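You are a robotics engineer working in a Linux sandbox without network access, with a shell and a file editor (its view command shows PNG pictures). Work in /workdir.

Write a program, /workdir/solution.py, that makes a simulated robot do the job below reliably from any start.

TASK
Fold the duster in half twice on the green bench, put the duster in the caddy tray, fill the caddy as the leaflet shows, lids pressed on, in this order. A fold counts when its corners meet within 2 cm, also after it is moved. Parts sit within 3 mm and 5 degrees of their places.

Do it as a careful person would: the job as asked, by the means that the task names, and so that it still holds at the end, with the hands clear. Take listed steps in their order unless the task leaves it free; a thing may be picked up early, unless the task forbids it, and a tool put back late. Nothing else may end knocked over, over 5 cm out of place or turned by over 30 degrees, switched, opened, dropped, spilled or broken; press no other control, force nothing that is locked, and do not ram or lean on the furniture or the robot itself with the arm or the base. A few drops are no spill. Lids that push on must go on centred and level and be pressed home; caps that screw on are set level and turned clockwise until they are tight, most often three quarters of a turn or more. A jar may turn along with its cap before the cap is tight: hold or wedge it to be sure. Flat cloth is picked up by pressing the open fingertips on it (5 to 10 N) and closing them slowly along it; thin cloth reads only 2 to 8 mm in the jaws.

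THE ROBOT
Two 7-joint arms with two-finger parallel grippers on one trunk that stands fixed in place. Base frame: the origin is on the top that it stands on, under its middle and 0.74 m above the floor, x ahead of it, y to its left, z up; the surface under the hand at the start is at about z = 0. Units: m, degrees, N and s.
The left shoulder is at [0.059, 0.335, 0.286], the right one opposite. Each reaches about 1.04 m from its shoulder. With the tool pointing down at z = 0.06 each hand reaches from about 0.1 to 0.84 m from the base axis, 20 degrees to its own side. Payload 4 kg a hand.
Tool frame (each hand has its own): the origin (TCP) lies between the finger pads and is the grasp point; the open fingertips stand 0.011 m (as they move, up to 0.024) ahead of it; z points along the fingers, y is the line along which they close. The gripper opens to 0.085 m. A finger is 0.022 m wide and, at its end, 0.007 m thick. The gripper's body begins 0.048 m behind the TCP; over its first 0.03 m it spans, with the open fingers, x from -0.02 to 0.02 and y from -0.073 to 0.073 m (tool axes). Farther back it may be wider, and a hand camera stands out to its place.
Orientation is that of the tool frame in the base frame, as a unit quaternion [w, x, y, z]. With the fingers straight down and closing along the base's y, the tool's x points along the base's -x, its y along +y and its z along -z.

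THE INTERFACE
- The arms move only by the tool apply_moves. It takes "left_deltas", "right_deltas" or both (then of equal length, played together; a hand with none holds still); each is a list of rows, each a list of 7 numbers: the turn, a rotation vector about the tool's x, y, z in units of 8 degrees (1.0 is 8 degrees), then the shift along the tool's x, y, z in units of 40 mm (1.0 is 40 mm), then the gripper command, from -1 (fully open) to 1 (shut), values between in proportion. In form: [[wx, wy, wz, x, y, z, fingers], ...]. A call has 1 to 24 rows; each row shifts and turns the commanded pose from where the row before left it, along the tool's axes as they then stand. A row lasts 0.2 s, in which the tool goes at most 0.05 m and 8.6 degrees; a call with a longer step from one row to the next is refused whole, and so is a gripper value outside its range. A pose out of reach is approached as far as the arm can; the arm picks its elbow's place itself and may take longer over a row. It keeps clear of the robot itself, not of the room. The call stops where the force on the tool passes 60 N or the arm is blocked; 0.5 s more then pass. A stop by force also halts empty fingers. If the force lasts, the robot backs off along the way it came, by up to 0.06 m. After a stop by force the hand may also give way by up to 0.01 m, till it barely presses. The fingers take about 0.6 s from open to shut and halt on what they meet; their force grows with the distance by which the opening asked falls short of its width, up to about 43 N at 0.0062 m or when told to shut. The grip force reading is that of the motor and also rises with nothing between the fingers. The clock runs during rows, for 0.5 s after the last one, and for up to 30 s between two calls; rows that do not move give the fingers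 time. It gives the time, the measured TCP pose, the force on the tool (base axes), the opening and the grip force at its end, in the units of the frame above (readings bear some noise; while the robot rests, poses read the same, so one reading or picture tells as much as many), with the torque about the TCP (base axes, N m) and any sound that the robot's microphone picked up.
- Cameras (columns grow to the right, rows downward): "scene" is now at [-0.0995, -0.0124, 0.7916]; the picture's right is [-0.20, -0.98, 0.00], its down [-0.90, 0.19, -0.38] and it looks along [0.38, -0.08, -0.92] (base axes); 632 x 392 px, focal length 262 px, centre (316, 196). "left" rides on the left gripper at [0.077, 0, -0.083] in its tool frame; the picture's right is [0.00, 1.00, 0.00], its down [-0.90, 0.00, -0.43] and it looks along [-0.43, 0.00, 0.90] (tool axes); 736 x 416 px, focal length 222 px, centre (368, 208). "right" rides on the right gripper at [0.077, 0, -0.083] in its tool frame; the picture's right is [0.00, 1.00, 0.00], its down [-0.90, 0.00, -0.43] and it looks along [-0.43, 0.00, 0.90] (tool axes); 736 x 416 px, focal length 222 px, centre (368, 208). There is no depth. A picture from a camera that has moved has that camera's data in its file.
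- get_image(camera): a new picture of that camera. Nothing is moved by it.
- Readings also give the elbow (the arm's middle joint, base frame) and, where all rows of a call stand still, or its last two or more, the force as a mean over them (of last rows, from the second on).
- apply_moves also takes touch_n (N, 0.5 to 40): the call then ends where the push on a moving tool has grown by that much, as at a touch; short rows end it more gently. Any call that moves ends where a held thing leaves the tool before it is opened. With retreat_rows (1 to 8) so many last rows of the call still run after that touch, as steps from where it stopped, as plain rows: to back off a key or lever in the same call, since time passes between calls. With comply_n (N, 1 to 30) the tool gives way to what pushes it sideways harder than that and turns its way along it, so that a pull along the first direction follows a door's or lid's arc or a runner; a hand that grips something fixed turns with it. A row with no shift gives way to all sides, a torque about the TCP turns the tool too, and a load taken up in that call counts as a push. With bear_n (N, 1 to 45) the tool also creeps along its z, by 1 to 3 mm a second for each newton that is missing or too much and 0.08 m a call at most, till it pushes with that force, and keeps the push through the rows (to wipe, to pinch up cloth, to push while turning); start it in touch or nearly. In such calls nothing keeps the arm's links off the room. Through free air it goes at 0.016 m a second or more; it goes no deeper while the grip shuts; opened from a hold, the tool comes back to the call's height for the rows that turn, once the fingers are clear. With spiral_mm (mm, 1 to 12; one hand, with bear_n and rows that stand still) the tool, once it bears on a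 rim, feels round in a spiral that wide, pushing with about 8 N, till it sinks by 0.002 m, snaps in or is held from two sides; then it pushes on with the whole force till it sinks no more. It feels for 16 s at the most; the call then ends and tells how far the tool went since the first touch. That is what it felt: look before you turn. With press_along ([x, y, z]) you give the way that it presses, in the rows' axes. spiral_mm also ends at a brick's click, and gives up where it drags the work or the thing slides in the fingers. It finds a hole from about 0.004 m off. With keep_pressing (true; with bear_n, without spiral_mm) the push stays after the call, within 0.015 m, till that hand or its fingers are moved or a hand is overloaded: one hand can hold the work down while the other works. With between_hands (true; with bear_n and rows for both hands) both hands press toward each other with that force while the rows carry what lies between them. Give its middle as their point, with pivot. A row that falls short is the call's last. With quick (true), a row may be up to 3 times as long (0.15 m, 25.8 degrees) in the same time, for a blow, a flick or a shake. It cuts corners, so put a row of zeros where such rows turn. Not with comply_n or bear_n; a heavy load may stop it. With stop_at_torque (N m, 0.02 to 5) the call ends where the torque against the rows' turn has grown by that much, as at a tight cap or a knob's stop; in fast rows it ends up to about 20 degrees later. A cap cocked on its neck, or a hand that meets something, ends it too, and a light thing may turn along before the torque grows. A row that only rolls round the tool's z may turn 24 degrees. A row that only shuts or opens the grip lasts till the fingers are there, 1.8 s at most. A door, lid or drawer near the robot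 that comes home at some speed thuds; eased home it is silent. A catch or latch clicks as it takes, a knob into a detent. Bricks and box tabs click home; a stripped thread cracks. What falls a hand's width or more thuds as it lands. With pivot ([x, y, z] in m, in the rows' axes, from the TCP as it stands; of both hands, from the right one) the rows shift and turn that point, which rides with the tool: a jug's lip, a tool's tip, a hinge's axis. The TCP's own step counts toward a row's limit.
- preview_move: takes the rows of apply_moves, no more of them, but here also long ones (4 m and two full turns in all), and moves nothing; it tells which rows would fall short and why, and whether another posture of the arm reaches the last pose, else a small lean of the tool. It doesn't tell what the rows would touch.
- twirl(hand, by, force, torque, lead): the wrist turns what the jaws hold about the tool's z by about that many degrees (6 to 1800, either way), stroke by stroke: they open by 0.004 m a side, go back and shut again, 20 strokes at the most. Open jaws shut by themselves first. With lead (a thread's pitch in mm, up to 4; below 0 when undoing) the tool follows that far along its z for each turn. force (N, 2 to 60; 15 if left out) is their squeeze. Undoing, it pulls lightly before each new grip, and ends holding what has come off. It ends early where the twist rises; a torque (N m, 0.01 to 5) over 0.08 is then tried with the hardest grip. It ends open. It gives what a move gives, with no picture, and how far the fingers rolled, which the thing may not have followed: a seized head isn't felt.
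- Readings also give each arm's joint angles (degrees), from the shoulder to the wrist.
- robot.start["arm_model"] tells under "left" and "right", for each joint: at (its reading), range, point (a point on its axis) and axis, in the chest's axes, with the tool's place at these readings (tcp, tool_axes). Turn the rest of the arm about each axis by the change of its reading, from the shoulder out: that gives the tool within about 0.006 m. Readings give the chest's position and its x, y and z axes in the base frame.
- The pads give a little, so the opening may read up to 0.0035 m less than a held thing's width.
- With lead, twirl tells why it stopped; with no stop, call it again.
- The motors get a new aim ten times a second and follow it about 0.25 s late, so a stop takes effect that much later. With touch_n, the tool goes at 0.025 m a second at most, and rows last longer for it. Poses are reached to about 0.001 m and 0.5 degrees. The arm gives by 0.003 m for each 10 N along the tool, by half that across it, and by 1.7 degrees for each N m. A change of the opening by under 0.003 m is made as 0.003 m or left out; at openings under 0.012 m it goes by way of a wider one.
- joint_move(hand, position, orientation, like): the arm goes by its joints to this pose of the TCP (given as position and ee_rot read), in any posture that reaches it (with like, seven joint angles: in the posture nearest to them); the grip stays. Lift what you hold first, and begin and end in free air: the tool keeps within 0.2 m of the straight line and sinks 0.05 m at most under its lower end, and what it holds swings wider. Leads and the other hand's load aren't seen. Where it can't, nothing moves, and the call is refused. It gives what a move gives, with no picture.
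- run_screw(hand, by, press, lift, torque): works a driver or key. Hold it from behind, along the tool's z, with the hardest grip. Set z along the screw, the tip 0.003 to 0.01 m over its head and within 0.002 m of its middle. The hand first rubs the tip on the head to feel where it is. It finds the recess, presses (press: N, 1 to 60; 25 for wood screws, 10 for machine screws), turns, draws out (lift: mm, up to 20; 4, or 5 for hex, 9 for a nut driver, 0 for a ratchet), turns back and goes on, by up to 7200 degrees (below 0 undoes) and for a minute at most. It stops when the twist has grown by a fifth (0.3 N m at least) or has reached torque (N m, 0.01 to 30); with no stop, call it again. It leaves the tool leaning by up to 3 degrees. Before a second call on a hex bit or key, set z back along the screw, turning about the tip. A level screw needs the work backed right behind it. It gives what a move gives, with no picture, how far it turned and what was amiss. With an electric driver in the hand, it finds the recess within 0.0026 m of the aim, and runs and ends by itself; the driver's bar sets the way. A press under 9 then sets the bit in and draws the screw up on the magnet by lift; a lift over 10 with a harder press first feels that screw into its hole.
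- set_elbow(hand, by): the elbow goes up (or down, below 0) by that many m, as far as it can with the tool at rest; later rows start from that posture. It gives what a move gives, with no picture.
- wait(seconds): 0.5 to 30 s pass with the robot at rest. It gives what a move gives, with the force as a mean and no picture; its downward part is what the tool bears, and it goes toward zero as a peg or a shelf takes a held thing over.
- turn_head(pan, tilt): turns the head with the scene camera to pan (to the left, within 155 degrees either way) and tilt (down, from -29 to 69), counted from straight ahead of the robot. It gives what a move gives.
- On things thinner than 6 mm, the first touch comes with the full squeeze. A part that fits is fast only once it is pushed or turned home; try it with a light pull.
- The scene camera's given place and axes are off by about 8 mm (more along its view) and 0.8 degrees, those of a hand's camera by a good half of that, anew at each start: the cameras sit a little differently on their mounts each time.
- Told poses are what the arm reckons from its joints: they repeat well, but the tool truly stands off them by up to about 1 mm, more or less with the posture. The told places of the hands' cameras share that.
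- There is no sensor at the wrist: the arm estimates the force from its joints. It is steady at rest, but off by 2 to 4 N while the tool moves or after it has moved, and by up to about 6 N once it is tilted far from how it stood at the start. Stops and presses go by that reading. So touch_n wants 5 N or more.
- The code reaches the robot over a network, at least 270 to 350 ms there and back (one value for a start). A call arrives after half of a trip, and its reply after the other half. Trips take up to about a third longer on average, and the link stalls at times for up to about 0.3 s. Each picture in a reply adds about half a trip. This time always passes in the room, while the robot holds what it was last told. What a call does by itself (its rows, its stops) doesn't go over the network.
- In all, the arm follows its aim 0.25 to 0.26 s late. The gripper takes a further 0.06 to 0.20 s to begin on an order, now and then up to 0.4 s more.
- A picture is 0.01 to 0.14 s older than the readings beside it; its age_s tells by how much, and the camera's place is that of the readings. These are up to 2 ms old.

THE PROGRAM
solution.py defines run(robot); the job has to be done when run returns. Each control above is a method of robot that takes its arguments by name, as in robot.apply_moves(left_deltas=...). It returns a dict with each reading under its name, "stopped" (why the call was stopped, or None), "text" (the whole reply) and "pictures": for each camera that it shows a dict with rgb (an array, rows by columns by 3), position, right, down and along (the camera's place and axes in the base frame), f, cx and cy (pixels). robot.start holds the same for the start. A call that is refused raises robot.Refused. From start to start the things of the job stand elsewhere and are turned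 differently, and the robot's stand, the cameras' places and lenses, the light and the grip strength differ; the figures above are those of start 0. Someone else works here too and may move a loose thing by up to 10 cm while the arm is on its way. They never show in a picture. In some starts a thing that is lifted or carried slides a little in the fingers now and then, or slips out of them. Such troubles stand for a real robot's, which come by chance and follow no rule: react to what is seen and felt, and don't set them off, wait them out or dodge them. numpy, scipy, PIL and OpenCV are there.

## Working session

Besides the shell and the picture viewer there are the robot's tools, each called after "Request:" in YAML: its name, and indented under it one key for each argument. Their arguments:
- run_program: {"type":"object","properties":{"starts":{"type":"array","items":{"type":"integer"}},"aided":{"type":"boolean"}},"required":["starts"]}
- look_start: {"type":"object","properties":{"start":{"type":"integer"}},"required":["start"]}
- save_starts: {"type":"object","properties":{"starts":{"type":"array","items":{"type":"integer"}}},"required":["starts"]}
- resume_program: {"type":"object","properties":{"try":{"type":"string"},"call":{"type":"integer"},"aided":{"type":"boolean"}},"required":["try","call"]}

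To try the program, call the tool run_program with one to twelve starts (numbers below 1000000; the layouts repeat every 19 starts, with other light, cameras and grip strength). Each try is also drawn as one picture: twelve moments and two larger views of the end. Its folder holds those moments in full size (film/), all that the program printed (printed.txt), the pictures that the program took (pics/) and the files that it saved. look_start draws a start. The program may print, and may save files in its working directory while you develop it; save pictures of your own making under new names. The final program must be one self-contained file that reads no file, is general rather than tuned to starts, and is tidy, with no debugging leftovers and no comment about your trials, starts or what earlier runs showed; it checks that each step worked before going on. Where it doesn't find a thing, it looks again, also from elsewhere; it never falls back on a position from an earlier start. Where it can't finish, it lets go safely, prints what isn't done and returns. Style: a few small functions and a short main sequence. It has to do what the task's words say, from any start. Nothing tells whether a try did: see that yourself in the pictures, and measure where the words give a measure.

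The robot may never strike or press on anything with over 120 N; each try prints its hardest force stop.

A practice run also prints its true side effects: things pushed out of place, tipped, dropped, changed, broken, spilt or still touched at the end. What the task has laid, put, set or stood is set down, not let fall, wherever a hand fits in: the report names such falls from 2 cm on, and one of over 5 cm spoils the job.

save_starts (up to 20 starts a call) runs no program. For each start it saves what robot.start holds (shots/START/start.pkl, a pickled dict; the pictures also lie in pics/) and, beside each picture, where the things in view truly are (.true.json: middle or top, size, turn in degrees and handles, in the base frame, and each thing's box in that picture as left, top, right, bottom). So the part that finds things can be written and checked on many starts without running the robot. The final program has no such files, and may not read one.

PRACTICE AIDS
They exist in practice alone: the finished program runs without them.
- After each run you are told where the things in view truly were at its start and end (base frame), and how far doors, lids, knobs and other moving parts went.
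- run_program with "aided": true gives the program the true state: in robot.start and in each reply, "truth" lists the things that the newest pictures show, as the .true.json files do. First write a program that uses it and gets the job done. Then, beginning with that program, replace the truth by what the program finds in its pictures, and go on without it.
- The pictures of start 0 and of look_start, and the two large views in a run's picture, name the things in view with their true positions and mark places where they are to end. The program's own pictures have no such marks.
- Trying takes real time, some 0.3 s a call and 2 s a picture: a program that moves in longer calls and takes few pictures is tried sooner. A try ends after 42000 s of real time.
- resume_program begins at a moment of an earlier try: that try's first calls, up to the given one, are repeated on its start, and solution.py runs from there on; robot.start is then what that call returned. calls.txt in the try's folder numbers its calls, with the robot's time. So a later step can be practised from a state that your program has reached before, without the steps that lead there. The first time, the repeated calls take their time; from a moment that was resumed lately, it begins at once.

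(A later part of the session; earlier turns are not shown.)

```bash
cd /workdir && cat src/85_cloth.py
```

```text
# ---------------------------------------------------------------- handling the duster

P = dict(flap=0.045, end1=(0.405, 0.40, 45), end2=(0.365, 0.31, 88), tilt=35, low=0.013, out=0.022, inset1=0.02, closed=0.012, inset=0.025,
         open1=0.045, tent=0.03, back=0.003, open2=0.04, force2=5, hover2=0.005, face=0.03, stow_open=0.042, stow_z=0.005, stow_force=0, high=0.1)
LAYS = dict(a=((0.19, 0.165, 17), (0.18, 0.142, 17), (0.125, 0.12, 17), (0.095, 0.096, 25), (0.04, 0.04, 35), (0, 0.013, 35)),
            b=((0.19, 0.165, 35), (0.18, 0.142, 35), (0.125, 0.12, 35), (0.095, 0.096, 35), (0.04, 0.04, 35), (0, 0.013, 35)),
            c=((0.19, 0.165, 55), (0.18, 0.142, 55), (0.125, 0.12, 55), (0.095, 0.096, 55), (0.04, 0.04, 35), (0, 0.013, 35)),
            d=((0.19, 0.165, 35), (0.19, 0.134, 35), (0.11, 0.126, 35), (0.075, 0.1, 35), (0.03, 0.04, 35), (0, 0.013, 35)),
            e=((0.19, 0.165, 35), (0.19, 0.142, 35), (0.15, 0.1, 35), (0.095, 0.04, 35), (0.06, 0.013, 35), (0, 0.013, 35)))


def beside(rig, x, y):
    """A place on the bench: x ahead of the robot, y to the left of the caddy's middle."""
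    return np.array([x, rig.room.board[1, 3] + y, 0])


def stand_back(rig, y=0.05):
    rig.travel("right", pose(apply(rig.room.board, (-0.04, y, 0.2)), downward(-120)))


def overview(rig, middle):
    """Look at the whole duster from two places above it."""
    stand_back(rig, min(0.05, middle[1] - rig.room.board[1, 3] - 0.33))
    rig.jaws({"left": FULL_OPEN})
    for _ in range(3):
        spots = [level(middle, 0.25) + (-0.025, y, 0) for y in (-0.06, 0.06)]
        pictures = []
        for spot in sorted(spots, key=lambda spot: norm(spot - rig.tool("left")[:3, 3])):
            rig.travel("left", pose(np.maximum(spot, (0.3, -1, 0)), downward(200, -15)))
            pictures.append(look(rig, "left"))
        view = TopView(pictures, middle)
        if view.whole:
            return view
        middle = view.middle
    raise Trouble("the duster is partly hidden")


def holding(rig, holds, square=False):
    """Poses for a series of holds. The hands keep their slants, so they do not twist the cloth that they grip."""
    stances, shortfall = rig.stances(holds, square)
    if shortfall > 0.015:
        raise NoRoom("the hands have no room there")
    return stances


def upright(rig, tips, yaws, square=False):
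    """The poses that put the fingertips of the left hand, or of both, on these points from above."""
    return holding(rig, [{hand: (tip, yaw, 0, 0) for hand, tip, yaw in zip(HANDS, tips, yaws)}], square)[0]


def abreast(middle, height, line, tilt=0):
    """A hold for both hands at the ends of a line from the right one to the left one. Close together, both cameras stand outside.

    A tilt moves the wrists to the right of that line."""
    left, right = level(middle, height) + np.outer([0.5, -0.5], line)
    if norm(line) > 0.135:
        return {"left": (left, bearing(line) + 180, 3, -tilt), "right": (right, bearing(line) + 180, -3, -tilt)}
    return {"left": (left, bearing(line) + 180, 6, -tilt), "right": (right, bearing(line), 6, tilt)}


def tips_of(rig, hands=HANDS):
    return np.array([apply(rig.tool(h), Z * fingertip(0)) for h in hands])


def carry(rig, stances, speed=0.1):
    """Move through these poses, and make sure that the cloth is still held."""
    rig.glide({h: [s[h] for s in stances] for h in stances[0]}, speed)
    if min(rig.width(h) for h in stances[0]) < 0.0008:
        raise Trouble("the duster is not in the fingers")


def come_down(rig, view, grips, onward, opening):
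    """Bring the fingertips down on the cloth, unless it has moved since it was seen."""
    low = {h: shifted(f, Z * (0.005 + 0.011 * abs(f[2, 0]))) for h, f in grips.items()}
    rig.jaws(dict.fromkeys(grips, min(opening, 0.025)))
    apart = {h: 0.03 * unit(level(f[:3, 3] - np.mean(list(grips.values()), axis=0)[:3, 3])) for h, f in grips.items()}
    rig.line_up({h: [shifted(low[h], 0.05 * Z + apart[h]), low[h], *(s[h] for s in onward)] for h in grips})
    hand = min(grips)
    close = TopView([look(rig, hand)], apply(grips[hand], Z * fingertip(0)), 0.04)
    log('  agree', round(np.mean((view.at(view.mask, close.points(np.argwhere(close.seen))) > 0.5) == close.mask[close.seen]), 2))
    if np.mean((view.at(view.mask, close.points(np.argwhere(close.seen))) > 0.5) == close.mask[close.seen]) < 0.75:
        raise Trouble("the duster has moved")
    rig.jaws(dict.fromkeys(grips, opening))
    rig.glide({h: [low[h] @ pose(Z * (fingertip(0) - fingertip(opening)))] for h in grips}, 0.08)


def shut_on(rig, hands, goals=None, **press):
    """Close the fingers slowly along the cloth; the hands may meanwhile move to given poses."""
    start, count = rig.command(hands[0]), round(rig.opening[hands[0]] / 0.0045)
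    rows = {h: np.c_[np.zeros((count + 4, 6)), np.r_[np.full(3, start), np.linspace(start, 1, count), 1]] for h in hands}
    for hand in goals or ():
        move = inv(rig.tool(hand)) @ goals[hand]
        rows[hand][4:-1, :6] = np.r_[Rotation.from_matrix(move[:3, :3]).as_rotvec(degrees=True) / 8, move[:3, 3] / 0.04] / (count - 1)
    rig.opening.update(dict.fromkeys(hands, 0))
    with suppress(Slipped):    # layers that shift between the closing fingers
        rig.play(rows, **press)
    rig.play(dict.fromkeys(hands, [[0] * 6 + [1]]))
    log('  pinched', rig.robot.n, [(rig.width(h), round(angle_between(rig.tool(h)[:3, 2], -Z))) for h in hands])
    if min(rig.width(h) for h in hands) < 0.0008:
        raise Trouble("the fingers closed on nothing")


def pinch(rig, view, grips, onward, opening=0.045, **press):
    """Bring the open fingertips down to the cloth and take hold of it."""
    come_down(rig, view, grips, onward, opening)
    shut_on(rig, list(grips), **press)
    cnote(rig, f'pinched {rig.width("left")} {rig.width("right")}', grips)


def release(rig, hands, by=(0.05 * Z,)):
    """Open the fingers a little and lift them off."""
    rig.jaws(dict.fromkeys(hands, 0.025), 4)
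    above = {h: [shifted(rig.tool(h), step) for step in by] for h in hands}
    try:
        rig.glide(above, 0.06)
    except Slipped:    # cloth that still leant on a finger
        rig.glide({h: path[-1:] for h, path in above.items()}, 0.06)


def drag_along(rig, view, spot, goal):
    """Press the shut fingertips on the cloth and draw it along the bench."""
    yaw = (bearing(spot - view.middle) - 35) % 180 + 125
    start, end = (upright(rig, [level(p, 0.001)], [yaw]) for p in (spot, goal))
    come_down(rig, view, start, [end], 0)
    rig.play({"left": [[0] * 6 + [1]] * 6}, bear_n=8)
    rig.glide({"left": [end["left"]]}, 0.09, bear_n=8)
    cnote(rig, 'slid', ['left'])
    rig.glide({"left": [shifted(rig.tool("left"), 0.07 * Z)]}, 0.08)
    return level(goal) + 0.13 * unit(level(view.middle - goal))


def draw_out(rig, view):
    """Draw the duster along by a corner, away from where it is tucked under, which rolls that out. A heap is drawn away from the robot."""
    moves, folds, heaped = [], view.folds(), view.area < 0.35 * SIDE ** 2
    for goal in (beside(rig, *place) for place in ((0.65, 0.35), (0.65, 0.56), (0.28, 0.56), (0.26, 0.35), (0.28, 0.23), (0.42, 0.23))):
        furthest = view.corner_towards(unit(level(goal - view.middle)))
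        for corner, worth in [(c, 1 + 0.6 * c.hemmed) for c in view.corners] + [(furthest, 0.3)]:
            way = level(goal - corner.point)
            outward = np.interp(angle_between(way, corner.point - view.middle), [50 + 30 * heaped, 90], [1, 0])
            gain = 50 + np.maximum(-folds @ unit(way), 0).sum() + 300 * heaped * unit(way)[0]
            moves.append((worth * outward * gain * min(norm(way), 0.24), corner, goal))
    for _, corner, goal in sorted(moves, key=lambda move: -move[0]):
        with suppress(NoRoom):
            log('  drag', mm(corner.point[:2] - beside(rig, 0, 0)[:2]), mm(goal[:2] - beside(rig, 0, 0)[:2]))
            return drag_along(rig, view, corner.point + 0.014 * unit(corner.sides.sum(axis=0)), goal)
    raise Trouble("the duster is out of reach")


def neighbours(view, hems):
    """Pairs of corners, for the left and the right hand, that seem to end one edge and show so many hems; the handiest first."""
    pairs = []
    for left, right in itertools.permutations(view.corners, 2):
        line, shown = left.point - right.point, sum((left.hemmed, right.hemmed))
        (a, a_in), (b, b_in) = left.sides_by(-line), right.sides_by(line)
        if (0.13 < norm(line) < 0.31 and -10 < bearing(line) < 150 and max(angle_between([a, -b], -line)) < 40 and a_in @ b_in > 0
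                and shown >= hems):
            tucked = np.abs(view.folds() @ unit(line)).sum() - np.maximum(view.folds() @ unit(a_in + b_in), 0).sum()
            pairs.append((abs(bearing(line) - 90) / 50 + tucked / 150 - 0.2 * a_in[0] - shown - 3 * norm(line), left, right))
    return [pair[1:] for pair in sorted(pairs, key=lambda pair: pair[0])]


def stretch(rig, held, widest):
    """Part the hands until the cloth between them is taut; gives a span that is just short of that."""
    if not rig.glide({h: [frame] for h, frame in held(widest).items()}, 0.02, touch_n=7):
        return widest
    span = norm(np.subtract(*tips_of(rig))) - 0.008
    carry(rig, [held(span)])
    return span


def spread(rig, view, left, right):
    """Hang the duster up by two corners and lay it out flat. A pinch leaves a crease, so it is made well inside the edge."""
    line, flap = left.point - right.point, P['flap']
    sides = np.array([left.sides_by(-line), right.sides_by(line)])
    tips = np.array([level(left.point), level(right.point)]) + 0.02 * sides[:, 0] + flap * sides[:, 1]
    yaws = [bearing(line) + (bearing(side) - bearing(line) + 90) % 180 + 90 for side in sides[:, 0]]
    way = heading(5) * np.sign(np.cross(line, sides[:, 1].sum(axis=0))[2])
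    start, length, first = beside(rig, 0.475, 0.455) - 0.17 * way, SIDE - flap - 0.015, max(norm(tips[0] - tips[1]), 0.15)

    def held(span, gone=0, height=length + 0.05):
        return holding(rig, [abreast(start + gone * way, height, span * heading(95))])[0]

    def down(span):
        path = ((0.005, length + 0.01), (0.04, length - 0.015), (0.08, length - 0.045), (0.27, 0.035), (0.315, 0.012))
        return [held(span, *point) for point in path]

    up = [upright(rig, tips + 0.04 * Z, yaws), *holding(rig, [abreast((tips.mean(axis=0) + start) / 2, 0.19, first * unit(unit(line) + Y))]), held(first)]
    pinch(rig, view, upright(rig, tips, yaws, square=True), [*up, held(0.244), *down(0.244)], bear_n=8)
    carry(rig, up, 0.12)
    span = stretch(rig, held, 0.244) if first < 0.235 else 0.244
    cnote(rig, f'hung {first:.3f} {span:.3f} {way[0]:.0f}', HANDS)
    carry(rig, down(span))
    release(rig, HANDS)
    return start + 0.195 * way


def trail(end, line, name):
    """Holds that lay hanging cloth down by its crease: it lands at a slant, and is dragged so that all its layers stay taut."""
    return [abreast(end + back * unit(np.cross(Z, line)), height, line, tilt) for back, height, tilt in LAYS[name]]


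def off_crease(stance, by):
    """Poses that draw slanting fingers off a crease, so that it falls flat."""
    way = unit(np.cross(stance["left"][:3, 3] - stance["right"][:3, 3], Z))
    return [{h: shifted(f, step) for h, f in stance.items()} for step in (by * way, by * way + 0.02 * Z, 0.06 * Z)]


def lay_off(rig, off):
    """Open the fingers a little and move them through these poses."""
    rig.jaws(dict.fromkeys(off[0], 0.016), 3)
    try:
        rig.glide({h: [s[h] for s in off] for h in off[0]}, 0.05)
    except Slipped:    # cloth that still leant on a finger
        rig.glide({h: [s[h] for s in off[1:]] for h in off[0]}, 0.05)


def halving(rig, middle, line, end, angle, name):
    """Poses that grip the cloth by a line across its middle, that lift it, that lay it down on its side, and that leave it."""
    start, tilt = end + 0.19 * heading(angle + 90), LAYS[name][0][2]
    grips, *moves = holding(rig, [abreast(middle, 0, line), abreast(middle, 0.05, line), abreast((middle + start) / 2, 0.17, line, tilt / 2),
                                  abreast(start, 0.17, norm(line) * unit(unit(line) + heading(angle)), tilt),
                                  *trail(end, norm(line) * heading(angle), name)], square=True)
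    log('  leans', [round(np.degrees(np.arcsin(f[:3, 2] @ unit(line)))) for f in grips.values()])
    return grips, moves[:4], moves[4:], off_crease(moves[-1], P['out'])


def lay(rig, up, down, off):
    carry(rig, up)
    cnote(rig, f'hung {rig.width("left")} {rig.width("right")}', HANDS)
    carry(rig, down, 0.08)
    cnote(rig, 'laid', HANDS)
    lay_off(rig, off)


def fold_once(rig, view, ends):
    """Fold the duster in half: pick it up by both ends of its middle line, and lay it down on its side."""
    middle, line = ends.mean(axis=0), (ends[0] - ends[1]) - 2 * P['inset1'] * unit(ends[0] - ends[1])
    end = np.minimum(beside(rig, *P['end1'][:2]), (1, 0.255, 0))
    grips, up, down, off = halving(rig, middle, line, end, P['end1'][2], P.get('lay1', 'a'))
    pinch(rig, view, grips, up + down + off, bear_n=8)
    lay(rig, up, down, off)
    return end + 0.06 * heading(120)


def fold_again(rig, view):
    """Fold the doubled duster across. Lifting its crease raises both layers into a ridge for the other hand."""
    ends = (view.quad + np.roll(view.quad, -1, axis=0))[np.argsort(view.size)[2:]] / 2
    ends = ends[np.argsort(-ends @ heading(120))]
    tips = ends + np.outer([-P['inset'], P['closed']], unit(ends[0] - ends[1]))
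    middle, line, end = tips.mean(axis=0), tips[0] - tips[1], beside(rig, *P['end2'][:2])
    grips, up, down, off = halving(rig, middle, line, end, P['end2'][2], 'b')
    come_down(rig, view, grips, up + down + off, P['open1'])
    rig.glide({"left": [shifted(rig.tool("left"), 0.04 * Z)]}, 0.08)
    shut_on(rig, ["right"], bear_n=8)
    rig.jaws({"left": P['open2']})
    rig.glide({"right": [shifted(grips["right"], P['tent'] * Z)]}, 0.05)
    rig.glide({"right": [shifted(grips["right"], P['back'] * Z)]}, 0.05)
    rig.glide({"left": [shifted(grips["left"], P['hover2'] * Z)]}, 0.05)
    shut_on(rig, ["left"], **({'bear_n': P['force2']} if P['force2'] else {}))
    cnote(rig, f'pinched {rig.width("left")} {rig.width("right")}', HANDS)
    if P.get('trials'):
        carry(rig, up)
        trials(rig, grips, line, end, P['end2'][2])
        up = up[-1:]
    lay(rig, up, down, off)
    return end + 0.06 * heading(170)


def first_fold(view):
    """The ends of the line for the first fold, if one half of the duster lies flat."""
    halves = [(view.quad[edge], unit(view.quad[other] - view.quad[edge])) for edge, other in (([2, 3], [1, 0]), ([1, 0], [2, 3]))]
    for edge, sides in sorted(halves, key=lambda half: np.abs(half[1] @ unit(half[0][1] - half[0][0])).max()):
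        if view.flat_from(edge, sides):
            return edge + SIDE / 2 * sides
    return None


def stow(rig, view):
    """Draw the folded duster into the tray by the corner at which all its layers are joined."""
    corner = max(view.quad, key=lambda point: point @ heading(P['end2'][2] - 135))
    way, opening = unit(level(corner - view.middle)), P['stow_open']

    def held(point, height, angle, tilt):
        return {"right": (level(point, height), angle + 270, 0, -tilt)}

    path = P.get('sled', ((-0.095, 0.18, P['high'], -70, 20), (-0.07, 0.085, P['high'], -65, 25), (0.01, 0.038, 0.06, -40, 28), (0.055, 0.021, 0.018 + P['low'], -44, 25)))
    grip, shut, *moves = holding(rig, [held(corner - (P['face'] - opening / 2) * way, 0, bearing(way), 5),
                                       held(corner - (P['face'] - 0.003) * way, P['stow_z'], bearing(way), 15), held(corner, 0.03, bearing(way), 15),
                                       *(held(apply(rig.room.caddy, (x, y, 0)), *rest) for x, y, *rest in path)], square=True)
    off = [{"right": shifted(moves[-1]["right"], step)} for step in (0.008 * heading(-45), 0.012 * heading(-45) + 0.02 * Z, 0.06 * Z)]
    rig.travel("left", pose(beside(rig, 0.42, 0.5) + 0.25 * Z, downward(250, 25)))
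    come_down(rig, view, grip, moves + off, opening)
    shut_on(rig, ["right"], shut, **({'bear_n': P['stow_force']} if P['stow_force'] else {}))
    cnote(rig, f'pinched 0 {rig.width("right")}', ["right"], 'right')
    carry(rig, moves[:3], 0.08)
    cnote(rig, f'hung 0 {rig.width("right")}', ["right"], 'right')
    look(rig, 'left')
    carry(rig, moves[3:], 0.07)
    cnote(rig, 'laid', ["right"], 'right')
    lay_off(rig, off)
    return apply(rig.room.caddy, (0, 0.079, 0))


def loosen(rig, view, hems):
    """Get the duster to lie more open than it does."""
    for pair in neighbours(view, hems):
        with suppress(NoRoom):
            return spread(rig, view, *pair)
        log('  no room')
    return draw_out(rig, view)


def put_down(rig):
    """Lower whatever the fingers still hold, and let go of it."""
    hands = [h for h in HANDS if rig.opening[h] == 0]
    with suppress(Trouble):
        if hands and tips_of(rig, hands)[:, 2].min() > 0.02:
            rig.glide({h: [shifted(rig.tool(h), (0.02 - tips_of(rig, [h])[0, 2]) * Z)] for h in hands}, 0.06)
    for hand in HANDS:
        let_go(rig, hand)


def layers_of(view):
    """2 or 4 if the duster lies neatly folded once or twice; else None."""
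    if view.waviness < 0.012 and view.hem_depth() < 0.025:
        for layers, sizes in ((2, (1, 1, 2, 2)), (4, (1, 1, 1, 1))):
            if np.abs(np.sort(view.size) - np.multiply(sizes, SIDE / 2) - 0.003).max() < 0.02:
                return layers
    return None


def do_duster(rig, middle):
    """Spread the duster, fold it twice and put it in the tray, each time going by how it is seen to lie."""
    for attempt in range(10):
        try:
            view = overview(rig, middle)
            middle, layers = view.middle, layers_of(view)
            vnote(rig, view, layers)
            if middle[1] < rig.room.board[1, 3] + 0.18:
                return
            elif layers == 4 or rig.folded == 2 and view.waviness < 0.02:
                middle = stow(rig, view)
            elif layers == 2:
                middle = fold_again(rig, view)
            elif (ends := first_fold(view)) is not None:
                middle = fold_once(rig, view, ends)
            elif rig.folded:
                return
            else:
                middle = loosen(rig, view, 1 if attempt % 4 == 3 else 2)
            rig.folded = layers
        except Trouble as trouble:
            log('TROUBLE', trouble)
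            if rig.folded and 'moved' not in str(trouble)[-12:] or 'refused' in str(trouble) and rig.folded: return
            put_down(rig)
    raise Trouble("the duster is not folded and in the tray")
```

```bash
cd /workdir && cat src/10_geom.py src/20_arm.py src/30_rig.py
```

```text
import itertools
from contextlib import suppress
from dataclasses import dataclass, field, replace
from functools import cached_property

import cv2
import numpy as np
from numpy.linalg import inv
from scipy import ndimage, optimize
from scipy.spatial.transform import Rotation, Slerp

X, Y, Z = np.eye(3)
HANDS = ("left", "right")


class Trouble(Exception):
    """A step did not work out."""


class Slipped(Trouble):
    """What the fingers held has left them."""


class NoRoom(Trouble):
    """A step cannot be made in this way; nothing has been touched."""


# ---------------------------------------------------------------- geometry

def norm(v):
    return np.linalg.norm(v, axis=-1)


def unit(v):
    v = np.asarray(v, float)
    return v / np.maximum(norm(v), 1e-12)[..., None]


def turn(axis, degrees):
    return Rotation.from_rotvec(unit(axis) * np.radians(degrees)).as_matrix()


def pose(position, rotation=np.eye(3)):
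    frame = np.eye(4)
    frame[:3, :3], frame[:3, 3] = rotation, position
    return frame


def shifted(frame, by):
    moved = frame.copy()
    moved[..., :3, 3] += by
    return moved


def raised(frame, height):
    return shifted(frame, Z * max(height - frame[2, 3], 0))


def spun(degrees, axis=Z):
    return pose((0, 0, 0), turn(axis, degrees))


def about(point, motion):
    return pose(point) @ motion @ pose(-point)


def apply(frame, points):
    return np.asarray(points) @ np.swapaxes(frame[..., :3, :3], -1, -2) + (
        frame[..., None, :3, 3] if frame.ndim > 2 else frame[:3, 3])


def turned_by(frame):
    return np.degrees(np.arccos(np.clip((np.trace(frame[..., :3, :3], axis1=-2, axis2=-1) - 1) / 2, -1, 1)))


def angle_between(a, b):
    return np.degrees(np.arccos(np.clip(np.sum(unit(a) * unit(b), -1), -1, 1)))


def heading(degrees):
    return turn(Z, degrees) @ X


def bearing(v):
    return np.degrees(np.arctan2(v[1], v[0]))


def level(point, height=0.0):
    return np.array([point[0], point[1], height])


def downward(yaw=0.0, lean=0.0, roll=0.0):
    """Tool axes with the fingers down. The camera looks towards `yaw`; `lean` tips the fingers that way too."""
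    return Rotation.from_euler("ZXY", [yaw, roll, -lean], degrees=True).as_matrix() * [-1, 1, -1]


def spaced(frames, speed, spin, ease=True):
    """Cut a path of poses per hand into rows of 0.2 s that all hands play together."""
    legs = [np.maximum(norm(np.diff(f[:, :3, 3], axis=0)) / speed, np.degrees(Rotation.from_matrix(
        np.swapaxes(f[:-1, :3, :3], 1, 2) @ f[1:, :3, :3]).magnitude()) / spin) for f in frames]
    times = np.r_[0, np.cumsum(np.max(legs, axis=0) + 1e-5)]
    count = int(np.ceil(times[-1] / 0.2 * (4 / 3 if ease else 1)))
    middle = np.arange(count) + 0.5
    pace = np.minimum(1, np.minimum(middle, count - middle) * 4 / count) if ease else np.ones(count)
    when = np.minimum(np.r_[0, np.cumsum(pace)] / pace.sum() * times[-1], times[-1])
    paths = []
    for f in frames:
        path = np.tile(np.eye(4), (count + 1, 1, 1))
        path[:, :3, :3] = Slerp(times, Rotation.from_matrix(f[:, :3, :3]))(when).as_matrix()
        path[:, :3, 3] = np.transpose([np.interp(when, times, f[:, k, 3]) for k in range(3)])
        paths.append(path)
    return paths


def rough_rows(*paths):
    """Paths cut finely enough to plan with."""
    return spaced([np.array([p[0], *p]) for p in paths], 0.15, 50, ease=False)


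# ---------------------------------------------------------------- the arms and the room

FULL_OPEN = 0.085


def fingertip(opening):
    """How far the fingertips stand ahead of the TCP."""
    return float(np.interp(opening, [0, 0.02, 0.04, 0.06, 0.075, 0.085], [0.0245, 0.0242, 0.0227, 0.0195, 0.0153, 0.011]))


def hand_balls(opening):
    """The gripper and its camera as balls (x, y, z, radius) in the tool frame."""
    half, tip = opening / 2, fingertip(opening)
    finger = [(x, half + 0.004 + 0.12 * back, tip - 0.004 - back, 0.004 + 0.12 * back)
              for back in (0, 0.008, 0.017, 0.027) for x in (-0.007 + 0.12 * back, 0.007 - 0.12 * back)]
    finger += [(0, half + 0.014, tip - 0.045, 0.015), (0, 0.034 + half / 2, tip - 0.07, 0.017),
               (0, 0.05, -0.078, 0.02), (0.05, 0.028, -0.16, 0.032), (0.085, 0.01, -0.09, 0.027)]
    finger = np.array(finger)
    return np.vstack([finger, finger * [1, -1, 1, 1], [(0, 0, -0.085, 0.039), (0, 0, -0.125, 0.042)]])


class Arm:
    """Kinematics of one arm; every method takes whole batches of joint angles."""

    def __init__(self, model, chest):
        self.zero = np.radians(model["at"])
        self.low, self.high = np.radians(model["range"]).T
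        self.points, self.axes = np.add(model["point"], chest), unit(model["axis"])
        self.tool = pose(np.add(model["tcp"], chest), Rotation.from_matrix(np.transpose(model["tool_axes"])).as_matrix())
        self.twists = np.zeros((7, 4, 4))
        self.twists[:, :3, :3] = np.cross(np.eye(3), self.axes[:, None])
        self.twists[:, :3, 3] = np.cross(self.points, self.axes)

    def forward(self, q):
        angle = (q - self.zero)[..., None, None]
        links = np.eye(4) + np.sin(angle) * self.twists + (1 - np.cos(angle)) * (self.twists @ self.twists)
        for i in range(1, 7):
            links[:, i] = links[:, i - 1] @ links[:, i]
        points = (links[..., :3, :3] @ self.points[..., None])[..., 0] + links[..., :3, 3]
        return links[:, 6] @ self.tool, points, (links[..., :3, :3] @ self.axes[..., None])[..., 0]

    def solve(self, goal, q, rounds):
        """Move the joints as little as possible towards the goal, as the arm itself does."""
        for _ in range(rounds):
            tool, points, axes = self.forward(q)
            twist = Rotation.from_matrix(goal[:3, :3] @ np.swapaxes(tool[:, :3, :3], 1, 2)).as_rotvec()
            error = np.c_[goal[:3, 3] - tool[:, :3, 3], 0.3 * twist]
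            if norm(error).max() < 3e-4:
                break
            effect = np.concatenate([np.cross(axes, tool[:, None, :3, 3] - points), 0.3 * axes], axis=2)
            step = (effect @ np.linalg.solve(np.swapaxes(effect, 1, 2) @ effect + 1e-4 * np.eye(6), error[..., None]))[..., 0]
            q = np.clip(q + step / np.maximum(1, np.abs(step).max(1, keepdims=True) / 0.4), self.low, self.high)
        return q, norm(error) < 1e-3

    def postures(self, goal):
        """A spread of elbow-up postures that reach the goal."""
        seeds = np.random.default_rng(0).uniform([-90, 10, -60, 60, -120, -20, -170], [90, 60, 60, 120, 120, 90, 170], (60, 7))
        q, reached = self.solve(goal, np.radians(seeds), 30)
        return q[reached & (self.forward(q)[1][:, 3, 2] > 0.33)]

    def slack(self, q):
        """Degrees left to the nearest joint stop or to the stretched elbow."""
        left = np.degrees(np.minimum(q - self.low, self.high - q))
        return (left - [8, 5, 8, 3, 8, 5, 8]).min(axis=-1).clip(max=np.degrees(q[..., 3]) - 18)

    def elbow_up(self, tools):
        """Shoulder, elbow and wrist for tool poses, with the elbow as high as it goes."""
        shoulder, wrist = self.points[1], apply(tools, [(0, 0, -0.31)])[:, 0]
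        upper, fore = norm(self.points[[3, 5]] - self.points[[1, 3]])
        span, along = norm(wrist - shoulder)[:, None], unit(wrist - shoulder)
        ahead = (upper ** 2 - fore ** 2 + span ** 2) / (2 * span)
        aside = unit(Z - along[:, 2:] * along) * np.sqrt(np.maximum(upper ** 2 - ahead ** 2, 0))
        return np.stack([shoulder + 0 * wrist, shoulder + ahead * along + aside, wrist], axis=1)


def arm_balls(joints, tool, hand):
    """The links from shoulder over elbow to wrist, and the hand, as balls: centres per posture, and radii."""
    ends = np.concatenate([joints, apply(tool, [(0, 0, -0.142)])], axis=1)
    share = np.linspace(0, 1, 7)[:, None]
    links = [ends[:, k, None] * (1 - share) + ends[:, k + 1, None] * share for k in range(3)]
    radii = np.r_[np.linspace(0.06, 0.072, 7), np.linspace(0.06, 0.046, 7), np.linspace(0.05, 0.045, 7), hand[:, 3]]
    return np.concatenate(links + [apply(tool, hand[:, :3])], axis=1), radii


def box_distance(points, low, high):
    outside = np.maximum(np.subtract(low, points), points - np.asarray(high))
    return norm(np.maximum(outside, 0)) + np.minimum(outside.max(axis=-1), 0)


@dataclass
class Room:
    """The furniture, which stands in a fixed way round the board, and the caddy on that board."""
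    board: np.ndarray
    caddy: np.ndarray
    leaflet: tuple = (-0.33, 0.28)    # from where to where along the bench the leaflet may stand

    def distance(self, points):
        p, c = points - self.board[:3, 3], (points - self.caddy[:3, 3]) @ self.caddy[:3, :3]
        boxes = [(p, (0.028, -0.6, 0.66), (0.4, 0.49, 2)),                                                       # wall shelves
                 (p, (0.12, 0.42, 0.60), (0.4, 0.47, 2)), (p, (0.12, -0.44, 0.60), (0.4, -0.39, 2)),             # their brackets
                 (p, (0.14, 0.77, -1), (0.4, 1.3, 0.27)), (p, (-0.2, 0.66, -1), (0.07, 0.75, 0.02)),             # the next table's things
                 (p, (-0.21, -0.283, -1), (0.11, 0.187, 0.012)), (c, (-0.098, -0.18, -1), (0.098, 0.0, 0.028)),  # board, deck
                 (c, (-0.098, -0.022, -1), (0.098, -0.016, 0.04)), (c, (-0.098, 0.174, -1), (0.098, 0.18, 0.04)),    # tray walls
                 (c, (-0.098, -0.022, -1), (-0.092, 0.18, 0.04)), (c, (0.092, -0.022, -1), (0.098, 0.18, 0.04)),
                 (p, (-1, -1, 0.3), (0.4, -0.56, 2)),                                                            # room for the elbow
                 (points, (-0.2, -0.045, -1), (0.05, 0.045, 1))]                                                 # the head's post
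        leaflet = np.maximum(box_distance(p, (0.127, self.leaflet[0], -1), (0.4, self.leaflet[1], 0.27)),
                             (p - [0.127, 0, 0]) @ unit([-0.265, 0, 0.145]))
        return np.min([box_distance(*box) for box in boxes] + [leaflet, 0.37 - p[..., 0], p[..., 1] + 0.578, p[..., 2]], axis=0)


def ball_gap(centres, radii, others, other_radii):
    """Smallest gap between two sets of balls, per posture."""
    square = (centres ** 2).sum(-1)[..., None] + (others ** 2).sum(-1)[..., None, :] - 2 * centres @ np.swapaxes(others, -1, -2)
    return (np.sqrt(np.maximum(square, 0)) - radii[:, None] - other_radii).min(axis=(-1, -2))


class Rig:
    """The robot with what it knows of its surroundings: it plans, moves and looks."""

    def __init__(self, robot):
        self.robot, self.state = robot, robot.start
        self.arms = {h: Arm(robot.start["arm_model"][h], robot.start["chest position"]) for h in HANDS}
        self.opening = dict.fromkeys(HANDS, FULL_OPEN)      # the opening last asked for
        self.mount = {}                                     # corrections before and after a camera's told place
        self.white = {}                                     # each camera's white balance
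        self.room, self.parts, self.heard = None, [], []

    def tool(self, hand):
        w, x, y, z = self.state[hand + "_ee_rot"]
        return pose(self.state[hand + "_position"], Rotation.from_quat([x, y, z, w]).as_matrix())

    def joints(self, hand):
        return np.radians(self.state[hand + "_joint angles"])

    def width(self, hand):
        return self.state[hand + "_grip_width"]

    def force(self, hand):
        return np.array(self.state[hand + "_wrist_force"])

    # planning

    def body(self, hand, q):
        tool, points, _ = self.arms[hand].forward(q)
        return arm_balls(points[:, [1, 3, 5]], tool, hand_balls(self.opening[hand]))

    def gaps(self, centres, radii, ignore=()):
        """Smallest gap from sets of balls to the room and the loose things."""
        distances = [self.room.distance(centres)]
        for part in self.parts:
            if part.frame is not None and part not in ignore:
                distances.append(part.shape.solids[0].distance(apply(inv(part.frame), centres)))
        return (np.min(distances, axis=0) - radii).min(axis=-1)

    def own_gaps(self, centres, radii):
        """Smallest gap from an arm to both shoulder columns and to itself."""
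        columns = np.array([self.arms[h].points[1] - Z * z for h in HANDS for z in np.arange(0, 0.29, 0.04)])
        return np.minimum(ball_gap(centres[:, 11:], radii[11:], columns, np.full(len(columns), 0.056)),
                          ball_gap(centres[:, 21:], radii[21:], centres[:, :7], np.full(7, 0.055)))

    def clearance(self, hand, q, ignore=()):
        """Smallest gap to the room, the loose things and the robot itself, per posture. Parts or hands may be ignored."""
        centres, radii = self.body(hand, q)
        gaps, other = [self.gaps(centres, radii, ignore), self.own_gaps(centres, radii)], HANDS[hand == "left"]
        if other not in ignore:
            gaps.append(ball_gap(centres, radii + 0.01, *self.body(other, self.joints(other)[None])))
        return np.min(gaps, axis=0)

    def stances(self, holds, square):
        """Poses for a series of holds, each of which gives per hand the place of the shut fingertips, yaw, lean and roll.

        As far as reach and room demand, a hand leans and rolls further, by the same all through; a square hand only leans.
        Also gives the worst shortfall, in metres."""
        hands, shut = list(holds[0]), hand_balls(0.02)[hand_balls(0.02)[:, 2] < -0.015]

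        def poses(extra):
            return [np.array([pose(tip, downward(yaw, lean + more[0], roll + more[1])) @ pose(-Z * fingertip(0))
                              for tip, yaw, lean, roll in (hold[hand] for hold in holds)])
                    for hand, more in zip(hands, extra.reshape(-1, 2) * [1, not square])]

        def shortfalls(extra):
            bodies, short = [], []
            for hand, tools in zip(hands, poses(extra)):
                joints = self.arms[hand].elbow_up(tools)
                centres, radii = arm_balls(joints, tools, shut)
                span = norm(joints[:, 2] - joints[:, 0])
                short += [span - 0.68, 0.31 - span, 0.012 - (self.room.distance(centres) - radii).min(axis=1)]
                bodies += [centres, radii]
            return np.maximum(short + ([0.03 - ball_gap(*bodies)] if len(hands) > 1 else []), 0).ravel()

        extra = optimize.least_squares(lambda x: np.r_[x, 5000 * shortfalls(x)], np.zeros(2 * len(hands)), max_nfev=40).x
        return [dict(zip(hands, frames)) for frames in zip(*poses(extra))], shortfalls(extra).max()

    def follow(self, hand, q, rows, gap, ignore=()):
        """Trace rows from each posture; gives the postures on the way and the joint slack (below 0: no good)."""
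        arm, trace, fine = self.arms[hand], [q], np.ones(len(q), bool)
        for frame in rows[1:]:
            q = q.copy()
            if fine.any():
                q[fine], fine[fine] = arm.solve(frame, q[fine], 6)
            fine &= np.abs(q - trace[-1]).max(axis=1) < 0.45
            trace.append(q)
        trace, ramp = np.stack(trace, axis=1), 0.003 * (np.arange(len(rows)) - 2)
        slack = np.where(fine, arm.slack(trace[:, 1:]).min(axis=1), -1)
        for i in np.flatnonzero(slack > 0):
            gaps = self.clearance(hand, trace[i], ignore)
            if (gaps < np.minimum(gap, np.minimum(gaps[0] + ramp, max(gaps[-1], 0.007) + ramp[::-1]))).any():
                slack[i] = -1
        return trace, slack

    def traces(self, hand, rows, ignore=()):
        """The ways in which the arm can play these rows, best first, and their merits."""
        arm, q = self.arms[hand], self.arms[hand].postures(rows[0])
        q = q[(arm.slack(q) > 0) & (self.clearance(hand, q, ignore) > 0.002)] if len(q) else q
        if len(q) == 0:
            return q[:, None], []
        trace, slack = self.follow(hand, q, rows, -0.002, ignore)
        elbows = arm.forward(trace.reshape(-1, 7))[1][:, 3].reshape(len(q), -1, 3)
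        merit = (np.minimum(slack, 20) + 40 * elbows[:, 0, 2] + 400 * self.room.distance(elbows).min(axis=1).clip(max=0.125)
                 - 3 * np.abs(q - self.joints(hand)).max(axis=1))
        order = [i for i in np.argsort(-merit) if slack[i] > 0]
        return trace[order], merit[order]

    def way(self, hand, frames, ignore=()):
        """A clear way to the first pose, in a posture from which straight moves lead through the others, or None.

        It has three parts: straight legs, postures to swing through, and straight legs again."""
        here, q, work = self.tool(hand), self.joints(hand)[None], rough_rows(frames)[0]
        for top in (0, 0.1, 0.135, 0.17, 0.22):
            legs = [raised(here, top), raised(frames[0], top), frames[0]]
            trace, slack = self.follow(hand, q, rough_rows([here, *legs])[0], 0.012)
            if slack[0] > 0 and self.follow(hand, trace[:, -1], work, -0.002, ignore)[1][0] > 2:
                return legs, [], []
        for start, end in ((0.15, 0.15), (0.15, 0), (0, 0.15), (0.25, 0.15)):
            trace, slack = self.follow(hand, q, rough_rows([here, raised(here, start)])[0], 0.012)
            goals = self.traces(hand, rough_rows([raised(frames[0], end), *frames])[0], ignore)[0][:, 0]
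            if slack[0] > 0 and (swings := self.swing_route(hand, trace[0, -1], goals)):
                return [raised(here, start)], swings, [raised(frames[0], end), frames[0]]
        return None

    def paired_postures(self, paths):
        """Postures from which both arms can play their paths together without meeting."""
        options = [self.traces(h, rows, ignore=HANDS) for h, rows in zip(HANDS, rough_rows(*(paths[h] for h in HANDS)))]
        bodies = [[self.body(h, trace[::2]) for trace in traces[:20]] for h, (traces, _) in zip(HANDS, options)]
        best, chosen = -np.inf, None
        for (i, left), (j, right) in itertools.product(*map(enumerate, bodies)):
            merit = options[0][1][i] + options[1][1][j]
            if merit + 30 > best and (gap := ball_gap(*left, *right).min()) > 0.012 and merit + min(500 * gap, 30) > best:
                best, chosen = merit + min(500 * gap, 30), {"left": options[0][0][i, 0], "right": options[1][0][j, 0]}
        return chosen

    def swing_route(self, hand, q, goals):
        """Postures, joined by clear joint moves, that lead from one to any of the goal postures."""
        if len(goals) == 0:
            return None
        arm, rng = self.arms[hand], np.random.default_rng(1)
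        gaps = [self.clearance(hand, p[None])[0] for p in (q, goals[0])]

        def clear(a, b, margin):
            path = np.linspace(a, b, 3 + int(np.abs(b - a).max() / 0.06))
            away = np.minimum(np.abs(path - q).max(axis=1), np.abs(path[:, None] - np.array(goals)).max(axis=2).min(axis=1))
            return (self.clearance(hand, path) > np.minimum(margin, min(gaps) - 0.004 + 0.1 * away)).all()

        for goal in goals[:8]:
            if clear(q, goal, 0.025):
                return [goal]
        for margin, attempt in itertools.product((0.025, 0.008), range(0, 400, 2)):
            goal = goals[attempt // 2 % min(4, len(goals))]
            middle = (q + goal) / 2 + np.radians([0, -15, 0, -10, 0, 0, 0])
            vias = [np.clip(middle + side * (goal - q) + rng.normal(0, 0.15 + attempt / 500, 7), arm.low + 0.2, arm.high - 0.2)
                    for side in ([0] if attempt < 100 else [-0.4, 0.4])]
            if all(clear(a, b, margin) for a, b in zip([q, *vias], [*vias, goal])):
                return [*vias, goal]
        return None

    # moving

    def command(self, hand):
        return 1 - 2 * self.opening[hand] / FULL_OPEN

    def play(self, rows, **options):
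        """Run rows, and make sure that nothing cut them short but a touch or a seat that they felt for."""
        for first in range(0, len(next(iter(rows.values()))), 24):
            self.state = self.robot.apply_moves(
                **{h + "_deltas": np.asarray(r, float)[first:first + 24].tolist() for h, r in rows.items()}, **options)
            self.heard.append(str(self.state.get("heard")))
            stop = self.state["stopped"] or next((f"{k}: {v}" for k, v in self.state.items() if "out of reach" in k), None)
            if stop and ("as much as was asked" in stop or "it sank" in stop):
                return True
            if stop:
                raise (Slipped if "left the tool" in stop else Trouble)(stop)
        return False

    def glide(self, paths, speed=0.15, spin=30, **options):
        """Move hands together along straight legs, starting and ending gently. Tells whether a touch ended it."""
        frames = spaced([np.array([self.tool(h), *p]) for h, p in paths.items()], speed, spin, ease="touch_n" not in options)
        rows = {}
        for hand, path in zip(paths, frames):
            steps = inv(path[:-1]) @ path[1:]
            rows[hand] = np.c_[Rotation.from_matrix(steps[:, :3, :3]).as_rotvec(degrees=True) / 8, steps[:, :3, 3] / 0.04,
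                               np.full(len(steps), self.command(hand))]
        return self.play(rows, **options)

    def jaws(self, openings, rows=1, **options):
        """Bring the fingers to these openings, spread over so many rows."""
        moves = {}
        for hand, opening in openings.items():
            before = 1 - 2 * min(self.width(hand), FULL_OPEN) / FULL_OPEN
            self.opening[hand] = opening
            moves[hand] = np.c_[np.zeros((rows, 6)), np.linspace(before, self.command(hand), rows + 1)[1:].clip(-1, 1)]
        self.play(moves, **options)

    def swing(self, hand, goal):
        """Go to a posture by the joints, in pieces short enough to stay near the straight line."""
        q = self.joints(hand)
        tools = self.arms[hand].forward(np.linspace(q, goal, 15))[0]
        line = np.linspace(tools[0, :3, 3], tools[-1, :3, 3], 15)
        if norm(tools[:, :3, 3] - line).max() > 0.14 or tools[:, 2, 3].min() < line[:, 2].min() - 0.035:
            self.swing(hand, (q + goal) / 2)
            return self.swing(hand, goal)
        x, y, z, w = Rotation.from_matrix(tools[-1, :3, :3]).as_quat().tolist()
        try:
            self.state = self.robot.joint_move(hand=hand, position=tools[-1, :3, 3].tolist(), orientation=[w, x, y, z],
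                                               like=np.degrees(goal).tolist())
        except self.robot.Refused as refusal:
            raise Trouble(f"joint move refused: {refusal}") from None
        if self.state["stopped"]:
            raise Trouble(self.state["stopped"])

    def go(self, hand, way):
        before, swings, after = way
        if len(before) and np.abs(np.array(before) - self.tool(hand)).max() > 0.002:
            self.glide({hand: before}, 0.2, 40)
        for q in swings:
            self.swing(hand, q)
        if len(after):
            self.glide({hand: after}, 0.2, 40)

    def travel(self, hand, *frames, ignore=()):
        """Go through free air to the first pose, ready to go on through the others."""
        if not (way := self.way(hand, frames, ignore)):
            raise NoRoom(f"the {hand} arm has no clear way to {frames[0][:3, 3].round(2)}")
        self.go(hand, way)

    def line_up(self, paths):
        """Bring one hand or both to the start of their paths."""
        if len(paths) == 1:
            return self.travel(*paths, *next(iter(paths.values())))
        goals = self.paired_postures(paths)
        for hand in HANDS:
            if not goals or not (swings := self.swing_route(hand, self.joints(hand), [goals[hand]])):
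                raise NoRoom("the arms cannot work together there")
            self.go(hand, ([], swings, paths[hand][:1]))

    def settle(self, hand, frame, within=0.0005):
        """Take out what is left of the error after a move."""
        for _ in range(3):
            error = inv(self.tool(hand)) @ frame
            if norm(error[:3, 3]) < within and Rotation.from_matrix(error[:3, :3]).magnitude() < 12 * within:
                return
            self.glide({hand: [frame]}, 0.05, 15)
```

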